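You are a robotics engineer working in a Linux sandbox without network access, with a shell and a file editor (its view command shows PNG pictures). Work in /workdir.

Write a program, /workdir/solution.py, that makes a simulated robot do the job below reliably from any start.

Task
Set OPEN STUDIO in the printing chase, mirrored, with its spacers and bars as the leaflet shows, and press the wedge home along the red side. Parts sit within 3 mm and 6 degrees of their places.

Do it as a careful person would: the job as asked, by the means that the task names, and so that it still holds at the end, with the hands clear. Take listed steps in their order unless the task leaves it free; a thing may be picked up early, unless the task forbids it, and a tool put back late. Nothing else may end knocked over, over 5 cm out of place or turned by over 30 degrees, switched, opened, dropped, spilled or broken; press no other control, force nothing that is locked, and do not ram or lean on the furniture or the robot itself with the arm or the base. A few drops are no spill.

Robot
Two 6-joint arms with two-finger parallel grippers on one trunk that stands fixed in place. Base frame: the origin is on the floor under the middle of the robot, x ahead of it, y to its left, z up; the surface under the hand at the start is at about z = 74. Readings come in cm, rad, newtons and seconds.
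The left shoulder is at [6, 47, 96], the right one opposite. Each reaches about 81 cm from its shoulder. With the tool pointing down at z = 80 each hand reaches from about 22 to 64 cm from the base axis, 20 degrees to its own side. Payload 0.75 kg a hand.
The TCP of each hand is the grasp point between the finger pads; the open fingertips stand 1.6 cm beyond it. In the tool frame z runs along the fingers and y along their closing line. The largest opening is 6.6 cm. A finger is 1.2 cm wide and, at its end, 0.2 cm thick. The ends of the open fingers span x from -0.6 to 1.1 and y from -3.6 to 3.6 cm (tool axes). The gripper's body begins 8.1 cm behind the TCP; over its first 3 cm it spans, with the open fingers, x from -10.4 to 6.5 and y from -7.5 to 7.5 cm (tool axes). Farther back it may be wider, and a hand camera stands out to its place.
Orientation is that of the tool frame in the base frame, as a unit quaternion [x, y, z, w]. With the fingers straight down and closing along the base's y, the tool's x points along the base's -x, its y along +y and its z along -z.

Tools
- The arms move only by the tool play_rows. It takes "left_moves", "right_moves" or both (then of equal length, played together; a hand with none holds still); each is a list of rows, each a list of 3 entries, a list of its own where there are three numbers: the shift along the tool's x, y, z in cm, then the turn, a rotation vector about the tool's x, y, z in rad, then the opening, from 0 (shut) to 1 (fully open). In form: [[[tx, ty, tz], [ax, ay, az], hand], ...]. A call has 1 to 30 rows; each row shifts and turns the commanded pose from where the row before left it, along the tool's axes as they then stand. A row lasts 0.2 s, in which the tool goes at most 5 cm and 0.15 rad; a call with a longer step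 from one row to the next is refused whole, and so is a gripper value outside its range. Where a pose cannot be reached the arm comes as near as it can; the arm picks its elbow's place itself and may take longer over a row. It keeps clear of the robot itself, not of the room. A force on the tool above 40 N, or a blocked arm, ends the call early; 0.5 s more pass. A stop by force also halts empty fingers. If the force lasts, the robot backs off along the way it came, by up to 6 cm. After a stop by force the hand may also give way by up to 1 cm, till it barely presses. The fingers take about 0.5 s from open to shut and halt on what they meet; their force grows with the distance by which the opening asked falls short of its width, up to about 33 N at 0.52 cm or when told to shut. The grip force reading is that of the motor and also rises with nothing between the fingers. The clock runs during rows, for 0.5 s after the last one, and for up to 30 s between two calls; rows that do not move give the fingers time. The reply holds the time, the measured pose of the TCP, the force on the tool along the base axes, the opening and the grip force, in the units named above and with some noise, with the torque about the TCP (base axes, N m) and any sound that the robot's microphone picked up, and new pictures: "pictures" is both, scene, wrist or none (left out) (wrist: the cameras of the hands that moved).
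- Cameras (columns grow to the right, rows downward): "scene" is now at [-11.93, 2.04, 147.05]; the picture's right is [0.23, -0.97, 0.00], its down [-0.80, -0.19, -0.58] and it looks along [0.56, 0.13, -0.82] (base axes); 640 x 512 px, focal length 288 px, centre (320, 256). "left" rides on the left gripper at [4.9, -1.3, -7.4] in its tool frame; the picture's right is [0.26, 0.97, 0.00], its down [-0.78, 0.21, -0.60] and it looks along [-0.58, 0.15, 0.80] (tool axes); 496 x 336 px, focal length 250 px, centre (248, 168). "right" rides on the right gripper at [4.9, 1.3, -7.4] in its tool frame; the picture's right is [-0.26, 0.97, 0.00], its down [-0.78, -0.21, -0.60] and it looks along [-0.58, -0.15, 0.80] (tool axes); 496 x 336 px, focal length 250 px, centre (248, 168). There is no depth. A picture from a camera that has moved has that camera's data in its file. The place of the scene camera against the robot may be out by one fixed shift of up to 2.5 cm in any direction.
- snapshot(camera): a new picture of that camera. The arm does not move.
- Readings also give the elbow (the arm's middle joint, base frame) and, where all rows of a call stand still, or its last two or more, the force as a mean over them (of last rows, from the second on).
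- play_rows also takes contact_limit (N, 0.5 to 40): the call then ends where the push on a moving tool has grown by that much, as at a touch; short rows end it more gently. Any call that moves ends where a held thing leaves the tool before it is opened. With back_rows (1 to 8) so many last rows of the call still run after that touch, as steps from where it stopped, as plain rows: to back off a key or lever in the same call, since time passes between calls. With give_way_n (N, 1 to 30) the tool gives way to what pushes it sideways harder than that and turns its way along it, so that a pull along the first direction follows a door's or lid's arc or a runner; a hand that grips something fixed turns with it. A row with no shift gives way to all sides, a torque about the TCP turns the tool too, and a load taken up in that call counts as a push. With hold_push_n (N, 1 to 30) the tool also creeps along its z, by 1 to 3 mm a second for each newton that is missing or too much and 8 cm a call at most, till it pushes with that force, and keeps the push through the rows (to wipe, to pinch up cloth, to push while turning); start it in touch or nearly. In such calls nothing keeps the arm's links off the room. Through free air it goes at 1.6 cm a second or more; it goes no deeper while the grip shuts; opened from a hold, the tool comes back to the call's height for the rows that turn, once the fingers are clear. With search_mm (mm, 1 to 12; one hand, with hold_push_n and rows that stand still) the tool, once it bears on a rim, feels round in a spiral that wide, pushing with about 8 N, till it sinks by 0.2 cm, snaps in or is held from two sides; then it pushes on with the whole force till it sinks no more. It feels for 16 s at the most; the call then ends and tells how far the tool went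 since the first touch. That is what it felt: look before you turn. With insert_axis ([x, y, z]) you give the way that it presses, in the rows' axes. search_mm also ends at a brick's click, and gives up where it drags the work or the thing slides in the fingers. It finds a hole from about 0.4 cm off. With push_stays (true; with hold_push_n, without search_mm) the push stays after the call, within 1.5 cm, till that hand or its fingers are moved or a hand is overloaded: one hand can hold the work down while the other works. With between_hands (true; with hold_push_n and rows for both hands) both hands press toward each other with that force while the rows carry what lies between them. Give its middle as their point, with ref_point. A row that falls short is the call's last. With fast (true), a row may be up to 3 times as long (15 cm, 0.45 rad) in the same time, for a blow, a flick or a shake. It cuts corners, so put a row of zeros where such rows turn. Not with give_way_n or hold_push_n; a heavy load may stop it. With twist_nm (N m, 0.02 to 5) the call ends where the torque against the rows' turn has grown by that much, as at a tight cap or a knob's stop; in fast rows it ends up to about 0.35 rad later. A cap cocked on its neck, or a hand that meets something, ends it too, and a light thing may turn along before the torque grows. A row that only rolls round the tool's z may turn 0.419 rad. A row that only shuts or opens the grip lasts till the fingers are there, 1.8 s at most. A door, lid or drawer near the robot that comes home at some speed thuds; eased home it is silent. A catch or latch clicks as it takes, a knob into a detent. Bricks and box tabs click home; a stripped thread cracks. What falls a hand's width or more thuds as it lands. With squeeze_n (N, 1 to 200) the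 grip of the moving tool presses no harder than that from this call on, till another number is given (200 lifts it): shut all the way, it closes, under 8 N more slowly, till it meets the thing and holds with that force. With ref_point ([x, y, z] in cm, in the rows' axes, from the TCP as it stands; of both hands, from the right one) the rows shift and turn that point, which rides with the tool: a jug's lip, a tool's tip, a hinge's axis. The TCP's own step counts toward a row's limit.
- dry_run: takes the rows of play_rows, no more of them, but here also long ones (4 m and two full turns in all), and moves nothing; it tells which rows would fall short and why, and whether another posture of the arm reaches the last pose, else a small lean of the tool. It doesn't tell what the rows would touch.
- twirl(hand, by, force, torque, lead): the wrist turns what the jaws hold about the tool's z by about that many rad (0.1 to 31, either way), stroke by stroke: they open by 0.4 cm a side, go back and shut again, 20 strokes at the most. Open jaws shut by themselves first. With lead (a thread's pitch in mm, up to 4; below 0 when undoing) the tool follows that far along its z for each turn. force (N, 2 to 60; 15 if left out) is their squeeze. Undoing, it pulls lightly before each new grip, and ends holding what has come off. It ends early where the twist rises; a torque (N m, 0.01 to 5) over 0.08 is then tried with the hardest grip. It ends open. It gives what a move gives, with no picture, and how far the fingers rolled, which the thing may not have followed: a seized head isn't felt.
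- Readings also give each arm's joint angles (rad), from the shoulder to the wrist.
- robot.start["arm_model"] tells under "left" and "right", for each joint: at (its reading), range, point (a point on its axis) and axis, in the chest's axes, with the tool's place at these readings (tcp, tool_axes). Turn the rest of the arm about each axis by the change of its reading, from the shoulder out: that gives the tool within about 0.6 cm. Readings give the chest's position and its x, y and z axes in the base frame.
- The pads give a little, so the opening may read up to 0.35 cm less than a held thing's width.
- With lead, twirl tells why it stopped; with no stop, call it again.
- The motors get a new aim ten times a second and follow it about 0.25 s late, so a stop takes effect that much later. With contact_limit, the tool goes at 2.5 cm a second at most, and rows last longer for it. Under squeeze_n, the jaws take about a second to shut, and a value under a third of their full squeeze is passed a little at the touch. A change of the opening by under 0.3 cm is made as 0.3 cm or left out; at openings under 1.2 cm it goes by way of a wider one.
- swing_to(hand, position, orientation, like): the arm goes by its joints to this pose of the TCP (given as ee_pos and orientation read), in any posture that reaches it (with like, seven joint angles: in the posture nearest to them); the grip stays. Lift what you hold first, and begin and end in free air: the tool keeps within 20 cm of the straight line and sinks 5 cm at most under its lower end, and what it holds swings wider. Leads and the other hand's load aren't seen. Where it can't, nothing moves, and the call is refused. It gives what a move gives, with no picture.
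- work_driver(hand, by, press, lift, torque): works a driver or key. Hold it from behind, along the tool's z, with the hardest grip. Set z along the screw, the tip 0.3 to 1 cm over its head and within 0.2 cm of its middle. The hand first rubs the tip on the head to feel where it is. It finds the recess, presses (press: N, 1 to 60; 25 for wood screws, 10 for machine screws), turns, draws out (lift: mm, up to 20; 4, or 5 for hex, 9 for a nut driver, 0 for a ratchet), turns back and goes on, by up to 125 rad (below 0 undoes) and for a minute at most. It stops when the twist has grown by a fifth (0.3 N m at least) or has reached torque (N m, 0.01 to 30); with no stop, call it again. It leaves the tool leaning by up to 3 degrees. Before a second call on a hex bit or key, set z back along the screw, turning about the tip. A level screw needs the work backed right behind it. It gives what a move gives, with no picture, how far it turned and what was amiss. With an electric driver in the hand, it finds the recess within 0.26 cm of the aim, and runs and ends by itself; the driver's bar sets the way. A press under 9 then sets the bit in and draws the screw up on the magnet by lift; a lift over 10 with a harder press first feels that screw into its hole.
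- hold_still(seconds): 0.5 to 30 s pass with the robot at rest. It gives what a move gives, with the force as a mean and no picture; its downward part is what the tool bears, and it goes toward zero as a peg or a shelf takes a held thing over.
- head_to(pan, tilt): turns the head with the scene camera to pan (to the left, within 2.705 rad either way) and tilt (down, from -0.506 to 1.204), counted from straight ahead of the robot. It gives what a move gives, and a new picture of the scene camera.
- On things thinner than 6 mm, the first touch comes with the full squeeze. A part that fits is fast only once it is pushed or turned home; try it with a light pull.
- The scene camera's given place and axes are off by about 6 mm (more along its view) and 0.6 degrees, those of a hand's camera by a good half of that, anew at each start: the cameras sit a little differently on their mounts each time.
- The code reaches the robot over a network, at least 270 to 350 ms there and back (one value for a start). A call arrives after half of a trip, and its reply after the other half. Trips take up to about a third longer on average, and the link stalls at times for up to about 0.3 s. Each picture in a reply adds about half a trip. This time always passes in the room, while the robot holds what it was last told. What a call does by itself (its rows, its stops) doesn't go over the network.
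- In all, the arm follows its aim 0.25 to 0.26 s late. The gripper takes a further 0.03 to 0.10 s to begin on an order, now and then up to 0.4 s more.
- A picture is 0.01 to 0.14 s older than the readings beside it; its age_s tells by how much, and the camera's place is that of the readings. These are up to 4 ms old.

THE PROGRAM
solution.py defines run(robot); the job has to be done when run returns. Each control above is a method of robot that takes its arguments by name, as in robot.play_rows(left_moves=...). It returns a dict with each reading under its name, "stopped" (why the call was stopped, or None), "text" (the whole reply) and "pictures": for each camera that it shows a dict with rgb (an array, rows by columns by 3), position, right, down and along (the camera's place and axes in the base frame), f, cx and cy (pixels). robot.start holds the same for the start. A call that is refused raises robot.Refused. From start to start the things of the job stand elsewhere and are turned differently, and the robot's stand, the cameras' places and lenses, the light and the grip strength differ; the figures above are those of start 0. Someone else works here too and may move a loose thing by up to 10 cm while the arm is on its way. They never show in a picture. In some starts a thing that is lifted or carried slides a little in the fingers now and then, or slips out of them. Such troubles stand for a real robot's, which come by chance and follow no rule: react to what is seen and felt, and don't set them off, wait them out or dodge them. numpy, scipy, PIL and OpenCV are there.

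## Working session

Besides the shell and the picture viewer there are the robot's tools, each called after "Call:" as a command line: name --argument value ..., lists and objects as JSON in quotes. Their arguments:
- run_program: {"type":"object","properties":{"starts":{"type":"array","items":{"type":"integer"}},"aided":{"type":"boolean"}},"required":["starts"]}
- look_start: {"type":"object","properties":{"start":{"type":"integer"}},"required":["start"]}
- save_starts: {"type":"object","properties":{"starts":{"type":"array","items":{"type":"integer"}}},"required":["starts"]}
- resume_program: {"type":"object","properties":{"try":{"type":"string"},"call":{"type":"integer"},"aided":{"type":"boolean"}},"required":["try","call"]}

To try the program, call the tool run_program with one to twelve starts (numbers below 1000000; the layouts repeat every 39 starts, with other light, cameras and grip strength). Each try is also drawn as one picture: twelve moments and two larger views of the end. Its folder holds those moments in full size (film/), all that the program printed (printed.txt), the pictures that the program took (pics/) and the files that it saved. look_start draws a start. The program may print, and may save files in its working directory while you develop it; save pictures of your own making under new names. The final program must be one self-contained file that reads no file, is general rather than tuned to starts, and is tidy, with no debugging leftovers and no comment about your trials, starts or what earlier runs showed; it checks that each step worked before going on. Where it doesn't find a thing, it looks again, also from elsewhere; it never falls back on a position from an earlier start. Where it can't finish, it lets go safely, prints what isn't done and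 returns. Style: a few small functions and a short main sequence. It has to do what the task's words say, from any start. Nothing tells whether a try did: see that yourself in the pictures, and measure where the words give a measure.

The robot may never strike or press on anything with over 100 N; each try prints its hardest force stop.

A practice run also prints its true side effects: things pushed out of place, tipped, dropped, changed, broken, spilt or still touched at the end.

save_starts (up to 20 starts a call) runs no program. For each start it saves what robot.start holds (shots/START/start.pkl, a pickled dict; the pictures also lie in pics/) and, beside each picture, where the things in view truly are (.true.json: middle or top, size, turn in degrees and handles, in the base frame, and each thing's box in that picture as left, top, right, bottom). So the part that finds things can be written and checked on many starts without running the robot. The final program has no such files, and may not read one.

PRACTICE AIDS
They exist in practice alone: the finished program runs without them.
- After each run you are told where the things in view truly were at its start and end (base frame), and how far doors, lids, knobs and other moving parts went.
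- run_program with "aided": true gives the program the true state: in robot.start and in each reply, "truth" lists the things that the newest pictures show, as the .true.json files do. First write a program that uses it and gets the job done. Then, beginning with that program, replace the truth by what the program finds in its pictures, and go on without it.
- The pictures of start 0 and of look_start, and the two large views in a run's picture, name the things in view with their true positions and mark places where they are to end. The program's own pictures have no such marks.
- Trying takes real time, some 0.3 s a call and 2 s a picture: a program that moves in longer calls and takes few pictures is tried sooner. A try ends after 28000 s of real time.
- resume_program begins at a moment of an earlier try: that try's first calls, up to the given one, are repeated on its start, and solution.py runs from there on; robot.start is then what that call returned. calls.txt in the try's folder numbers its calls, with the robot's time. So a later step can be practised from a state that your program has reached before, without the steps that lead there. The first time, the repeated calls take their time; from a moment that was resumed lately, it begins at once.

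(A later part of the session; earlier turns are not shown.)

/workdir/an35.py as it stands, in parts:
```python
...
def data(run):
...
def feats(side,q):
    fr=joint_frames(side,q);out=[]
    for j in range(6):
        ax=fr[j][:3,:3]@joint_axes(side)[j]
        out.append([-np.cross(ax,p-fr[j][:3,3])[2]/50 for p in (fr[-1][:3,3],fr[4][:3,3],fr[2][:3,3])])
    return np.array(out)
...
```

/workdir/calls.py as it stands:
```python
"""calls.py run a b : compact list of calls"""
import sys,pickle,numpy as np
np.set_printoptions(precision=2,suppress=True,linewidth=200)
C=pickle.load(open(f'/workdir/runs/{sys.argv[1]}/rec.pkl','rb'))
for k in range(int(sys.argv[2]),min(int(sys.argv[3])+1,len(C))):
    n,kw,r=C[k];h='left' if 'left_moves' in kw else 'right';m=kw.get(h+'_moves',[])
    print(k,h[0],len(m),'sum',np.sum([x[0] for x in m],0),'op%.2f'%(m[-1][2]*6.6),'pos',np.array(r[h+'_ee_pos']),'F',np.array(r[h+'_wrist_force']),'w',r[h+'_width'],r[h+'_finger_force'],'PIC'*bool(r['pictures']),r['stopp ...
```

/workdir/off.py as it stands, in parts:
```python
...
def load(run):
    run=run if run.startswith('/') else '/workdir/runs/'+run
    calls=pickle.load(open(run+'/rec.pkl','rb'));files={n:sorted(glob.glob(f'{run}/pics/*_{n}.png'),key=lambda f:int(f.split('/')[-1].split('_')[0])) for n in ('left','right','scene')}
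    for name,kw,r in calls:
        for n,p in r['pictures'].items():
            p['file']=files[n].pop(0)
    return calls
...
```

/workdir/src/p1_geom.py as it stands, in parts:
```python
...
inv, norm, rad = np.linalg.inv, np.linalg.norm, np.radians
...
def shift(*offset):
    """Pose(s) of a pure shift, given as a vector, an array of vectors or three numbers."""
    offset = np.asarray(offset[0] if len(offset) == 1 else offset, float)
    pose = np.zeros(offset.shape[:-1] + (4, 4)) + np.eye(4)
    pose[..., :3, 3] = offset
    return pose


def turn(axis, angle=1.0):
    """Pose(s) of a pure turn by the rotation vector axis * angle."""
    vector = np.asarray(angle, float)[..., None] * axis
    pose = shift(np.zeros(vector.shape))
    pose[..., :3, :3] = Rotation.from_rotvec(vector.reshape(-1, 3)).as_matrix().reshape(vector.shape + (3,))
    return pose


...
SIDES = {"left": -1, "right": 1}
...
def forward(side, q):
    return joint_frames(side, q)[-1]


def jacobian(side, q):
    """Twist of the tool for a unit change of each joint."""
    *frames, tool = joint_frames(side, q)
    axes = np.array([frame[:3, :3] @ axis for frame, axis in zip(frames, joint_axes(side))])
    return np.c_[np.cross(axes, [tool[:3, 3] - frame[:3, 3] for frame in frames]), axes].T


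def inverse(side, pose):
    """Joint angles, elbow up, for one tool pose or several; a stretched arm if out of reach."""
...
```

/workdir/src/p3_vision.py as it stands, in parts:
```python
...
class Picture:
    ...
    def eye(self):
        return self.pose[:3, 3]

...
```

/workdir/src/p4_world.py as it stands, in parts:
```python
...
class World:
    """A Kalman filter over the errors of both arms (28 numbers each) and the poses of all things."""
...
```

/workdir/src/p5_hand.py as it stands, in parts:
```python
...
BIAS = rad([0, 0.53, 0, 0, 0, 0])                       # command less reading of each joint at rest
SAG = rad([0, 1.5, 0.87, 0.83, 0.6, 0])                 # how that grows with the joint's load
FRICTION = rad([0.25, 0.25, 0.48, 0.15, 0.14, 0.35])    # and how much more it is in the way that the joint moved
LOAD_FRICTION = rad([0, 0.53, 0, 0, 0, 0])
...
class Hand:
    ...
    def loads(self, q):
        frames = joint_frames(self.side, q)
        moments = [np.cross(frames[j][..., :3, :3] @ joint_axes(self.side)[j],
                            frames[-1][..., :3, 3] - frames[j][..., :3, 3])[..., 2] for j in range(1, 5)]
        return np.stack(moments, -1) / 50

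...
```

View /workdir/v/a.png

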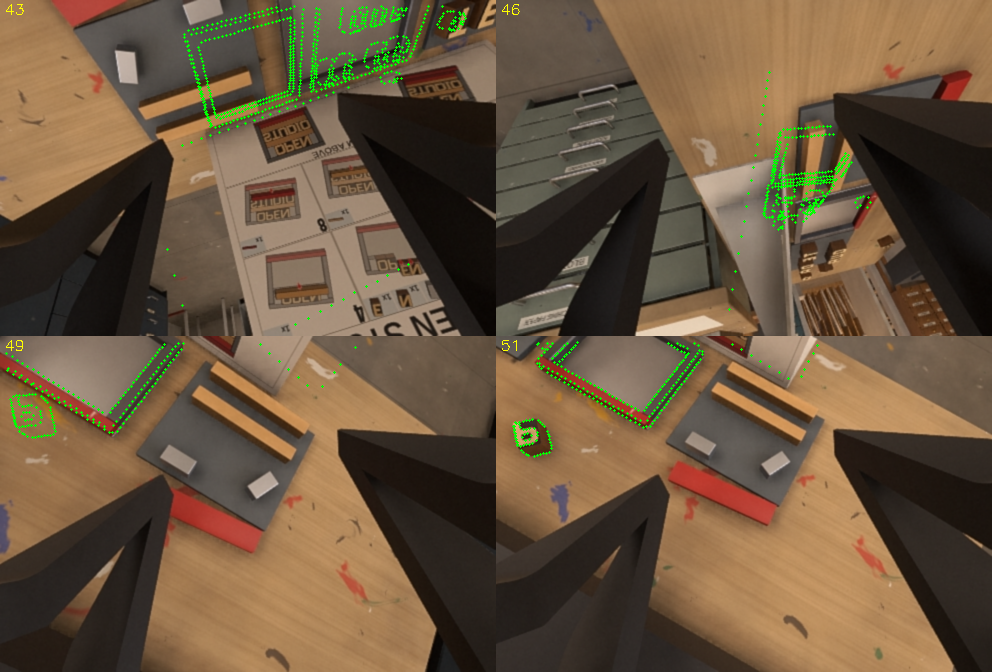

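```bash
cd /workdir && export OMP_NUM_THREADS=1; grep '!' runs/023_start35/log.txt | grep -v examine | awk '$1>119' | uniq | cut -c1-150 | head -22; grep '!' runs/023_start22/log.txt | awk '$1>370 && $1<400 || $1>480 && $1<590' | cut -c1-150;  grep '!' runs/023_start24/log.txt | awk '$1>180 && $1<240' | cut -c1-150; cat runs/023_start*/log.txt | grep examine | awk '{d=$5-$4; if (d>0.04 || $4<0.8) print}' | cut -c1-100
```

```text
 120 !chase (38.07,5.03,74.79 y-88.4 t0.2) (37.00,4.53,74.80 y-91.2 t0.1)
 132 !trouble the right hand has met something
 142 !gauge spacer#18 1.96 1.80
 174 !set spacer#18 right 1.86 [-0.21 -0.73  0.04  0.    0.    0.  ] True true(-0.1,-0.8,0.0 y1 t0) ch[37.4, 5.3]-88
 195 !trouble the left hand has met something
 232 !set O#4 left 1.53 [-0.17 -0.14  0.1   0.   -0.    0.  ] True true(-0.1,-0.2,0.1 y0 t0) ch[37.4, 5.3]-88
 254 !set P#13 left 0.35 [-0.19 -0.12  0.07  0.    0.    0.  ] True true(-0.1,-0.1,0.1 y1 t0) ch[37.4, 5.3]-88
 277 !set E#8 left 0.50 [-0.39 -0.11  0.06  0.   -0.   -0.  ] True true(-0.4,-0.1,0.1 y0 t0) ch[37.4, 5.3]-88
 285 !trouble the fingers missed the N
 318 !set N#11 left 0.30 [-0.17 -0.12  0.07  0.    0.   -0.01] True true(-0.0,-0.1,0.1 y0 t0) ch[37.4, 5.3]-88
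 328 !stage spacer#22 (69.15,-19.34,76.63 y178.3 t86.4) None 1000 None
 328 !trouble no grip for the spacer
 328 !stage spacer#22 (69.15,-19.34,76.63 y178.3 t86.4) None 1000 None
 328 !trouble no grip for the spacer
 328 !stage spacer#22 (69.15,-19.34,76.63 y178.3 t86.4) None 1000 None
 328 !trouble no grip for the spacer
 328 !stage spacer#22 (69.15,-19.34,76.63 y178.3 t86.4) None 1000 None
 328 !trouble no grip for the spacer
 328 !stage spacer#22 (69.15,-19.34,76.63 y178.3 t86.4) None 1000 None
 328 !trouble no grip for the spacer
 328 !stage spacer#22 (69.15,-19.34,76.63 y178.3 t86.4) None 1000 None
 328 !trouble no grip for the spacer
 382 !examine S#10 0.17 0.30 [-0.17  0.01  0.33 -0.06  0.16  0.01]
 382 !set S#10 left 1.85 [-0.12 -0.22  0.33 -0.17 -0.06  0.01] False true(-1.3,-0.3,0.0 y-87 t90) ch[39.0, 4.4]-87
 382 !earlier S#10 2 [-0.12 -0.22  0.33 -0.17 -0.06  0.01]
 386 !stage S#10 (37.61,-0.85,75.50 y110.9 t90.0) left 14.47 (36.80,17.51,75.45 y-167.5 t11.5)
 501 !examine D#13 0.82 0.81 [ 0.02  0.    0.11  0.   -0.02  0.  ]
 501 !set D#13 left 1.35 [-0.14 -0.28  0.08 -0.    0.    0.  ] True true(-0.1,-0.3,0.1 y0 t0) ch[39.0, 4.4]-87
 501 !stage I#14 (61.54,32.09,74.62 y3.2 t90.0) left 44.46 (36.80,17.51,74.75 y138.2 t90.0)
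 520 !stage I#14 (36.77,17.50,74.67 y178.6 t88.1) left 4.31 (40.30,21.01,75.36 y20.0 t11.5)
 523 !trouble no room for the fingers beside the I
 523 !stage I#14 (36.75,17.51,74.66 y154.1 t89.9) left 4.14 (40.30,21.01,75.36 y20.1 t11.5)
 569 !examine I#14 0.81 0.81 [ 0.01 -0.01  0.07  0.   -0.01  0.  ]
 569 !set I#14 left 1.95 [-0.13 -0.1   0.06 -0.    0.   -0.  ] True true(-0.2,-0.1,0.1 y0 t0) ch[39.0, 4.4]-87
 192 !examine O#7 0.90 0.91 [ 0.02  0.04  0.16  0.03 -0.03  0.  ]
 192 !set O#7 left 4.72 [-0.11 -0.09  0.09  0.    0.    0.  ] True true(-0.1,-0.1,0.1 y0 t0) ch[38.2, -6.8]-90
 207 !trouble the right hand has met something
 234 !examine P#12 0.83 0.83 [ 0.02 -0.04  0.1  -0.02  0.01 -0.  ]
 234 !set P#12 right 1.02 [-0.07 -0.07  0.07  0.   -0.   -0.  ] True true(-0.1,-0.1,0.1 y0 t0) ch[38.2, -6.8]-90
 234 !stage E#4 (60.94,18.55,75.14 y-179.7 t0.1) left 2.61 (30.10,7.61,75.25 y-89.7 t0.0)
 183 !examine P#12 0.83 0.89 [ 0.01  0.05  0.13  0.03 -0.01  0.01]
 340 !examine bar#17 0.90 0.95 [ 0.01 -0.01  0.02 -0.01  0.02 -0.  ]
 382 !examine S#10 0.17 0.30 [-0.17  0.01  0.33 -0.06  0.16  0.01]
 686 !examine wedge#19 0.63 0.65 [ 0.09 -0.03  0.23  0.03 -0.03 -0.01]
 310 !examine N#5 0.79 0.78 [0.03 0.   0.13 0.   0.02 0.  ]
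 414 !examine S#6 0.85 0.89 [ 0.02 -0.05  0.11 -0.08  0.01 -0.  ]
 584 !examine O#3 0.79 0.80 [ 0.05  0.02  0.08  0.02 -0.02  0.  ]
```

```bash
cd /workdir && export OMP_NUM_THREADS=1; grep -E 'spacer#22|found spacer' runs/023_start35/log.txt | head -14 | cut -c1-120; python3 calls.py 023_start35 126 133 | cut -c1-120; python3 calls.py 023_start35 190 196 | cut -c1-120; python3 calls.py 023_start24 202 208 | cut -c1-120; grep -h settled runs/023_start*/log.txt | awk '{print $3}' | sort -n | awk '{a[NR]=$1} END{print NR,a[int(NR*.5)],a[int(NR*.8)],a[int(NR*.9)],a[int(NR*.95)],a[int(NR*.98)]}'
```

```text
  69 found spacer [s0.58 n24 (69.14,-21.55,74.60 y4.3 t12.6)] 0.79
  69 found spacer [s0.51 n17 (67.93,-20.37,75.64 y40.3 t29.7)] 0.75
  69 found spacer [s0.37 n21 (68.62,-20.52,74.94 y137.9 t22.2)] 0.69
  69 found spacer [s0.40 n42 (46.50,-22.55,75.37 y0.6 t5.8)] 0.50
  69 found spacer [s0.38 n36 (57.91,-23.19,75.13 y97.7 t31.0)] 0.49
  69 found spacer [s0.30 n36 (56.42,-22.40,75.67 y-0.2 t6.5)] 0.22
  73 found spacer [s0.91 n33 (49.49,-25.62,75.44 y93.0 t9.1)] 0.96
  73 found spacer [s0.58 n14 (69.66,-19.68,75.70 y105.9 t16.9)] 0.77
  73 absorb spacer#22 [s0.58 n14 (69.66,-19.68,75.70 y105.9 t16.9)] 0.77 0.01
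  73 found spacer [s0.42 n30 (68.98,-21.70,74.75 y22.5 t16.0)] 0.71
  73 found spacer [s0.44 n27 (68.57,-20.74,75.16 y-2.7 t15.3)] 0.53
  73 found spacer [s0.51 n22 (57.85,-23.60,75.25 y89.4 t7.0)] 0.43
  73 found spacer [s0.32 n17 (67.60,-19.27,75.42 y64.8 t16.6)] 0.43
  73 found spacer [s0.86 n16 (69.40,-19.07,76.06 y179.4 t85.6)] 0.92
126 r 2 sum [-0.12  0.41 -1.09] op3.50 pos [ 49.66 -25.92  77.25] F [ 4.3  2.6 -3.6] w 3.5 0.0    
127 r 4 sum [ 0.77 -0.27  2.93] op3.50 pos [ 49.64 -25.95  76.21] F [-4.8 -4.4 13.7] w 3.48 0.0    
128 r 2 sum [-0.32  0.01 -0.61] op3.50 pos [ 49.81 -25.82  76.21] F [ 2.3 -1.   8.4] w 3.48 0.2    
129 r 2 sum [ 0.   -0.07  0.48] op3.50 pos [ 49.84 -25.76  76.2 ] F [-4.7 -3.1 11.4] w 3.48 0.1    
130 r 2 sum [ 0.06 -0.07  0.07] op3.50 pos [ 49.83 -25.77  76.19] F [-4.8 -2.5  9.4] w 3.48 0.2    
131 r 2 sum [0.13 0.1  0.1 ] op3.50 pos [ 49.82 -25.75  76.21] F [-5.4 -3.4 11.1] w 3.51 0.3    
132 r 6 sum [-0.95  0.19 -4.98] op3.50 pos [ 49.68 -26.27  78.96] F [ 0.5  0.8 -4.2] w 3.5 0.0    
133 r 2 sum [-0.    0.11 -0.1 ] op6.60 pos [ 49.68 -26.28  79.19] F [-2.3  0.1 -2.9] w 6.6 0.0    
190 l 2 sum [0.24 0.36 0.12] op0.00 pos [41.33  2.96 79.81] F [ 7.4 -7.4 -3. ] w 3.29 30.5    
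191 l 2 sum [-0.31 -0.03  0.44] op0.00 pos [41.17  2.95 79.83] F [-2.1  1.8 -0.5] w 3.29 31.1    
192 l 2 sum [-0.23  0.14  0.22] op0.00 pos [41.22  2.87 79.7 ] F [ 4.5 -4.2 -0.8] w 3.29 31.1    
193 l 2 sum [ 0.26 -0.09 -0.15] op0.00 pos [41.02  2.82 79.71] F [-0.1  0.  -1.3] w 3.29 31.2    
194 l 2 sum [ 0.03 -0.11  0.04] op0.00 pos [41.24  2.71 79.78] F [ 2.3 -1.2 -0.9] w 3.29 30.9    
195 l 5 sum [-1.06  0.35  2.86] op0.00 pos [41.67  2.71 78.34] F [-8.9 12.9 15.1] w 3.29 30.9    
196 l 4 sum [ 2.73 -1.04 -5.35] op0.00 pos [41.59  2.73 81.63] F [-0.3  0.8 -5. ] w 3.29 31.1    
202 r 4 sum [-1.01 -0.01  2.22] op5.10 pos [30.51  7.68 77.27] F [-0.3  1.2  2.2] w 5.12 0.1    
203 r 2 sum [-0.   -0.44 -0.32] op5.10 pos [30.21  7.04 76.53] F [ 4.9  8.2 -2.4] w 5.12 0.1    
204 r 2 sum [ 0.6   0.5  -0.46] op5.10 pos [30.37  7.38 77.11] F [-2.1 -3.6 -0.8] w 5.12 0.1    
205 r 2 sum [-0.46 -0.42  0.42] op5.10 pos [30.29  7.19 76.8 ] F [ 1.6  4.2 -1.2] w 5.12 0.1    
206 r 2 sum [ 0.48  0.43 -0.46] op5.10 pos [30.49  7.56 77.4 ] F [ 0.  -0.6  0.2] w 5.12 0.0    
207 r 6 sum [ 0.63 -0.11 -3.78] op5.10 pos [30.26  7.25 80.59] F [ 6.2 10.9 -2.8] w 5.12 0.1    
208 r 2 sum [-0.23  0.07  1.25] op6.60 pos [30.32  7.49 80.63] F [-1.2 -0.6  1.7] w 6.6 0.1    
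264 0.09 0.11 0.12 0.16 0.23
```

```bash
cd /workdir && head -c 1500 an34.py; echo; for f in an35 an36 an37 an38 an39 an40; do echo "-- $f"; head -c 260 $f.py; echo; done
```

```text
"""command minus reading per joint, reconstructed from rows"""
from off import *
def track(run):
    C=pickle.load(open(f'runs/{run}/rec.pkl','rb'));out={}
    cmd={n:forward(SIDES[n],np.delete(C[0][2][n+'_joint angles'],2)) for n in SIDES}
    for k,(name,kw,r) in enumerate(C[1:],1):
        for n in SIDES:
            rows=kw.get(n+'_moves')
            if not rows: continue
            q=np.delete(r[n+'_joint angles'],2);q0=np.delete(C[k-1][2][n+'_joint angles'],2);c0=inverse(SIDES[n],cmd[n])
            for t,a,_ in rows: cmd[n]=cmd[n]@shift(t)@turn(np.array(a))
            if r['stopped']: cmd[n]=forward(SIDES[n],q)
            c=inverse(SIDES[n],cmd[n]);out[k]=(n,q,q-q0,c-c0,c-q,len(rows),np.array(r[n+'_wrist_force']))
    return out
if __name__=='__main__':
    o=track(sys.argv[1])
    for k in eval(sys.argv[2]):
        n,q,dq,dc,l,m,F=o[k];print(k,n[0],m,'q',np.round(q,2),'dq',np.degrees(dq).round(1),'dc',np.degrees(dc).round(1),'lag',np.degrees(l).round(1))

-- an35
from off import *
def data(run):
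    C=pickle.load(open(f'runs/{run}/rec.pkl','rb'));out={n:[] for n in SIDES}
    cmd={n:forward(SIDES[n],np.delete(C[0][2][n+'_joint angles'],2)) for n in SIDES}
    for k,(name,kw,r) in enumerate(C[1:],1):
        for n in SI
-- an36
from an35 import *
def design(side,q,w):
    f=feats(side,q)[:,0];J=jacobian(side,q);T=forward(side,q)
    D=np.degrees(np.linalg.solve(J,lever(T[:3,3]-np.array([33,-12*side,105]))))
    e=np.eye(6)
    return np.c_[np.diag(w),e[1]*(f[1]-1)*w[1],e[:,[1,2,4]],e
-- an37
from an35 import *
from scipy.optimize import least_squares
RUNS=['021_start9','021_start16','021_start23','021_start24','021_start3','018_start32']
SETS=[]
for run in RUNS:
    D=data(run);C=pickle.load(open(f'runs/{run}/rec.pkl','rb'))
    for n in SIDES:
  
-- an38
from off import *
def perches(thing_pose,shape):
    out=[]
    for axis,sign,rise in itertools.product((0,1),(1,-1),(0.5,1.2)):
        level=shift(thing_pose[:3,3])@turn(Z,heading(thing_pose));half=shape.half
        ang=np.arcsin(min(
-- an39
from off import *
R=Run('021_start22');ims=[];P=np.array([61.9,32.6,74.6])
for c in (7,11,13,15,17,19,25,27,39,41,43,54,60):
    p=R.picture(c);o=[(SHAPES[k],Q) for k,s,Q,_,_ in R.things(c) if k!='I'];out=[];t=time.time()
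    for n,rest in enumerate(TOPPLED):

-- an40
from off import *
R=Run('021_start22');P=np.array([61.9,32.6,74.6])
spots={13:(118,106),17:(605-480,100),25:(133,100),39:(150,100),54:(145,130)}
for c,(u,v) in spots.items():
    p=R.picture(c);px=p.project(P).astype(int);x,y=np.clip(px,50,(446,286));u,v=int(x
```

```bash
cd /workdir && cat an35.py | head -30; cat an37.py
```

```text
from off import *
def data(run):
    C=pickle.load(open(f'runs/{run}/rec.pkl','rb'));out={n:[] for n in SIDES}
    cmd={n:forward(SIDES[n],np.delete(C[0][2][n+'_joint angles'],2)) for n in SIDES}
    for k,(name,kw,r) in enumerate(C[1:],1):
        for n in SIDES:
            rows=kw.get(n+'_moves')
            if not rows: continue
            q=np.delete(r[n+'_joint angles'],2);q0=np.delete(C[k-1][2][n+'_joint angles'],2);P=[cmd[n]]
            for t,a,_ in rows: P.append(P[-1]@shift(t)@turn(np.array(a)))
            cmd[n]=P[-1];cs=inverse(SIDES[n],np.array(P))
            if r['stopped'] or 'hold_push_n' in kw: cmd[n]=forward(SIDES[n],q);continue
            d=cs[-1]-cs[max(len(cs)-4,0)];last=cs[-1]-cs[-2]
            way=np.sign(d)*(np.sign(d)==np.sign(last))*(np.sign(q-q0)==np.sign(d))*(np.abs(q-q0)>.012)*(np.abs(d)>.012)
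            if r[n+'_ee_pos'][2]>78.5 and len(rows)<30: out[n].append((q,way,np.degrees(cs[-1]-q),k))
    return out
def feats(side,q):
    fr=joint_frames(side,q);out=[]
    for j in range(6):
        ax=fr[j][:3,:3]@joint_axes(side)[j]
        out.append([-np.cross(ax,p-fr[j][:3,3])[2]/50 for p in (fr[-1][:3,3],fr[4][:3,3],fr[2][:3,3])])
    return np.array(out)
if __name__=='__main__':
  for j in (1,2,4):
    print('joint',j)
    for run in ['021_start9','021_start16','021_start23','021_start24','021_start3','018_start32']:
        D=data(run)
        for n in SIDES:
            rows=[(feats(SIDES[n],q)[j],w[j],l[j]) for q,w,l,k in D[n] if w[j]]
            if len(rows)<15: continue
from an35 import *
from scipy.optimize import least_squares
RUNS=['021_start9','021_start16','021_start23','021_start24','021_start3','018_start32']
SETS=[]
for run in RUNS:
    D=data(run);C=pickle.load(open(f'runs/{run}/rec.pkl','rb'))
    for n in SIDES:
        d=[x for x in D[n] if not (run=='021_start16' and x[3]>338)];s=SIDES[n];q0=np.delete(C[0][2][n+'_joint angles'],2)
        q=np.array([x[0] for x in d]);SETS.append((s,q0,feats(s,q0)[:,0],q,np.array([x[1] for x in d]),forward(s,q+rad([x[2] for x in d])),np.array([feats(s,x)[:,0] for x in q]),np.array([jacobian(s,x) for x in q])))
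def model(p,f): 
    mid=np.zeros(f.shape);mid[...,1:5]=f[...,1:5]*p[:4];mid[...,1]+=p[11];half=p[4:10]+0*f;half[...,1]+=p[10]*f[...,1];return mid,half
def run_(p,g,old=False):
    R=[];E=[]
    for s,q0,f0,q,w,T,f,J in SETS:
        D=np.eye(4) if old else forward(s,q0+rad(model(p,f0)[0]))@inv(forward(s,q0))
        l=np.degrees(inverse(s,D@T)-q);mid,half=model(p,f)
        if old: mid,half=np.degrees(LAG_MIDDLE)+0*f,np.degrees(LAG_PLAY)+0*f
        b=np.zeros(6)
        for k in range(len(q)):
            r=(l[k]-mid[k]-half[k]*w[k]-b)*np.abs(w[k]);b=b+g*np.clip(r,-.7,.7);R.append(np.where(w[k],r,np.nan))
            if np.abs(w[k,:3]).sum()==3: E.append(J[k][:3]@rad(r))
    return np.array(R),np.array(E)
p0=np.array([-1.15,-.9,-.8,-.4,.25,0,.5,.14,.14,.35,.75,0])
def show(t,R,E): print(t,np.sqrt(np.nanmean(R**2,0)).round(2),np.sqrt((E**2).mean(0)).round(3),np.percentile(norm(E,axis=1),[50,90,99]).round(2))
show('old',*run_(p0,.45,True))
p=least_squares(lambda p:np.nan_to_num(run_(p,.1)[0]).ravel(),p0,loss='soft_l1',f_scale=.3).x;print(p.round(2))
for g in (0,.05,.1,.2,.3,.45): show(g,*run_(p,g))
```

```bash
cd /workdir && export OMP_NUM_THREADS=1; cat > an41.py <<'E'
from an35 import *
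for run in ['023_start24','023_start22','023_start3','023_start35','021_start9','021_start23','018_start32']:
    D=data(run)
    for n in SIDES:
        o=[]
        for j in range(6):
            rows=[(feats(SIDES[n],q)[j,0],w[j],l[j]) for q,w,l,k in D[n] if w[j]]
            if len(rows)<25: o.append('   -    ');continue
            f,w,l=np.array(rows).T;A=np.c_[w,np.ones(len(f)),f-f.mean()];c=np.linalg.lstsq(A,l,rcond=None)[0]
            model=np.degrees(FRICTION[j]+np.abs(f).mean()*LOAD_FRICTION[j])
            o.append(f'{c[0]/model:.2f}±{np.std(l-A@c):.2f}')
        print(run,n[0],' '.join(o))
E
python3 an41.py; python3 an34.py 023_start24 "range(201,207)" | cut -c1-220
```

```text
023_start24 l 0.16±0.29 1.00±0.28 0.84±0.48 -0.30±0.57 1.23±0.35 0.88±0.56
023_start24 r 1.09±0.18 0.96±0.21 0.58±0.38 1.15±0.43 0.73±0.35 0.91±0.42
023_start22 l 0.78±0.18 0.96±0.30 0.61±0.65 0.25±0.49 0.84±0.42 1.01±0.35
023_start22 r 0.78±0.32 1.10±0.40 0.44±0.77 1.51±0.40 0.17±0.44 0.93±0.35
023_start3 l 1.16±0.18 1.01±0.24 0.85±0.35 0.92±0.36 1.01±0.34 1.12±0.34
023_start3 r 0.29±0.29 0.92±0.30 0.85±0.25    -     1.04±0.24 0.75±0.59
023_start35 l 1.16±0.14 0.90±0.25 0.89±0.34 0.78±0.42 1.50±0.29 0.92±0.35
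023_start35 r    -        -        -        -        -        -    
021_start9 l 0.59±0.20 0.99±0.26 0.60±0.50 1.26±0.48 1.60±0.30 0.77±0.33
021_start9 r    -     1.02±0.17 0.58±0.39 0.60±0.40 1.13±0.33 0.63±0.31
021_start23 l 1.34±0.24 1.04±0.26 0.68±0.47 1.13±0.42 0.93±0.34 0.91±0.33
021_start23 r    -     1.01±0.28 0.32±0.49 0.78±0.51 0.19±0.32 0.67±0.53
018_start32 l 0.67±0.30 1.09±0.19 0.88±0.31 1.28±0.50 1.20±0.28 0.78±0.39
018_start32 r    -     1.05±0.21 0.55±0.38    -     0.26±0.28    -    
201 r 2 q [1.08 0.95 1.   0.24 1.03 2.11] dq [ 0.   0.  -0.3 -0.2  0.3  0. ] dc [-0.  -0.  -0.1  0.2 -0.  -0.4] lag [ 0.2 -0.9 -0.5  1.3 -0.2  0.1]
202 r 4 q [1.08 0.98 0.98 0.26 1.   2.09] dq [-0.1  1.8 -0.8  0.9 -1.6 -0.9] dc [-0.5  2.5  0.   1.1 -1.6 -1.4] lag [-0.2 -0.1  0.3  1.5 -0.2 -0.4]
203 r 2 q [1.08 0.98 1.   0.26 1.   2.1 ] dq [ 0.   0.   1.2 -0.2  0.1  0.3] dc [ 0.4 -0.8  0.7 -0.8  0.6  1.1] lag [ 0.1 -0.9 -0.2  0.9  0.4  0.4]
204 r 2 q [1.08 0.98 0.98 0.26 1.01 2.1 ] dq [ 0.   0.  -1.   0.   0.5  0.1] dc [-0.  -0.  -1.1  0.2 -0.3 -0.3] lag [ 0.1 -0.9 -0.2  1.1 -0.4  0. ]
205 r 2 q [1.08 0.98 1.   0.26 1.   2.1 ] dq [ 0.   0.   0.7  0.  -0.4  0. ] dc [0.  0.  1.  0.  0.  0.1] lag [ 0.1 -0.9  0.   1.1  0.   0.1]
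206 r 2 q [1.08 0.98 0.98 0.26 1.01 2.1 ] dq [ 0.   0.  -1.1  0.   0.5 -0.3] dc [-0.  -0.  -1.  -0.   0.1 -0.5] lag [ 0.1 -0.9  0.1  1.1 -0.4 -0.1]
```

```bash
cd /workdir && export OMP_NUM_THREADS=1; cat > an42.py <<'E'
from an35 import *
SETS=[]
for run in ['023_start24','023_start22','023_start3','023_start35']:
    C=pickle.load(open(f'runs/{run}/rec.pkl','rb'))
    class R: start=C[0][2]
    w=World(R)
    for h in w.hands:
        n=h.name;cmd=forward(h.side,h.command);S=[]
        for k,(name,kw,r) in enumerate(C[1:],1):
            rows=kw.get(n+'_moves')
            if not rows: continue
            q=np.delete(r[n+'_joint angles'],2);q0=np.delete(C[k-1][2][n+'_joint angles'],2);P=[cmd]
            for t,a,_ in rows: P.append(P[-1]@shift(t)@turn(np.array(a)))
            cmd=P[-1];cs=inverse(h.side,np.array(P))
            if r['stopped'] or 'hold_push_n' in kw: cmd=forward(h.side,q+(0 if r['stopped'] else cs[-1]-q));continue
            d=cs[-1]-cs[max(len(cs)-4,0)];last=cs[-1]-cs[-2]
            way=np.sign(d)*(np.sign(d)==np.sign(last))*(np.sign(q-q0)==np.sign(d))*(np.abs(q-q0)>.003)*(np.abs(d)>.004)
            if r[n+'_ee_pos'][2]>77.5 and len(rows)<30 and way.any(): S.append((way,cs[-1]-q,h.loads(q)@np.eye(6)[1:5],jacobian(h.side,q),len(rows)))
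        SETS.append(S)
def go(gb,gf,back=0):
    E=[];N=[]
    for S in SETS:
        b,f=BIAS,FRICTION
        for way,l,ld,J,m in S:
            r=(l-b-ld*SAG-way*(f+np.abs(ld)*LOAD_FRICTION))*np.abs(way);c=np.clip(r,-.012,.012)
            b=b+gb*c;f=np.clip(f+gf*c*way+back*(FRICTION-f),0,2*FRICTION);E.append(norm(J[:3]@r));N.append(m)
    E,N=np.array(E),np.array(N);print(gb,gf,back,'long',np.percentile(E[N>2],[50,90,99]).round(3),'trim',np.percentile(E[N<=2],[50,90,99]).round(3))
for a in [(.25,0),(.1,0),(.25,.1),(.2,.2),(.1,.1),(.1,.2),(.15,.3),(.2,.3,.1),(.15,.3,.2),(.3,.3,.1)]: go(*a)
E
python3 an42.py
```

```text
0.25 0 0 long [0.18 0.43 1.62] trim [0.09 0.34 0.68]
0.1 0 0 long [0.18 0.46 1.92] trim [0.1  0.36 0.68]
0.25 0.1 0 long [0.18 0.45 1.54] trim [0.1  0.32 0.66]
0.2 0.2 0 long [0.18 0.49 1.51] trim [0.11 0.35 0.7 ]
0.1 0.1 0 long [0.18 0.48 1.87] trim [0.11 0.35 0.82]
0.1 0.2 0 long [0.2  0.5  1.84] trim [0.11 0.37 0.79]
0.15 0.3 0 long [0.2  0.51 1.63] trim [0.11 0.38 0.74]
0.2 0.3 0.1 long [0.19 0.49 1.53] trim [0.1  0.36 0.71]
0.15 0.3 0.2 long [0.19 0.48 1.68] trim [0.1  0.37 0.75]
0.3 0.3 0.1 long [0.2  0.49 1.49] trim [0.1  0.34 0.75]
```

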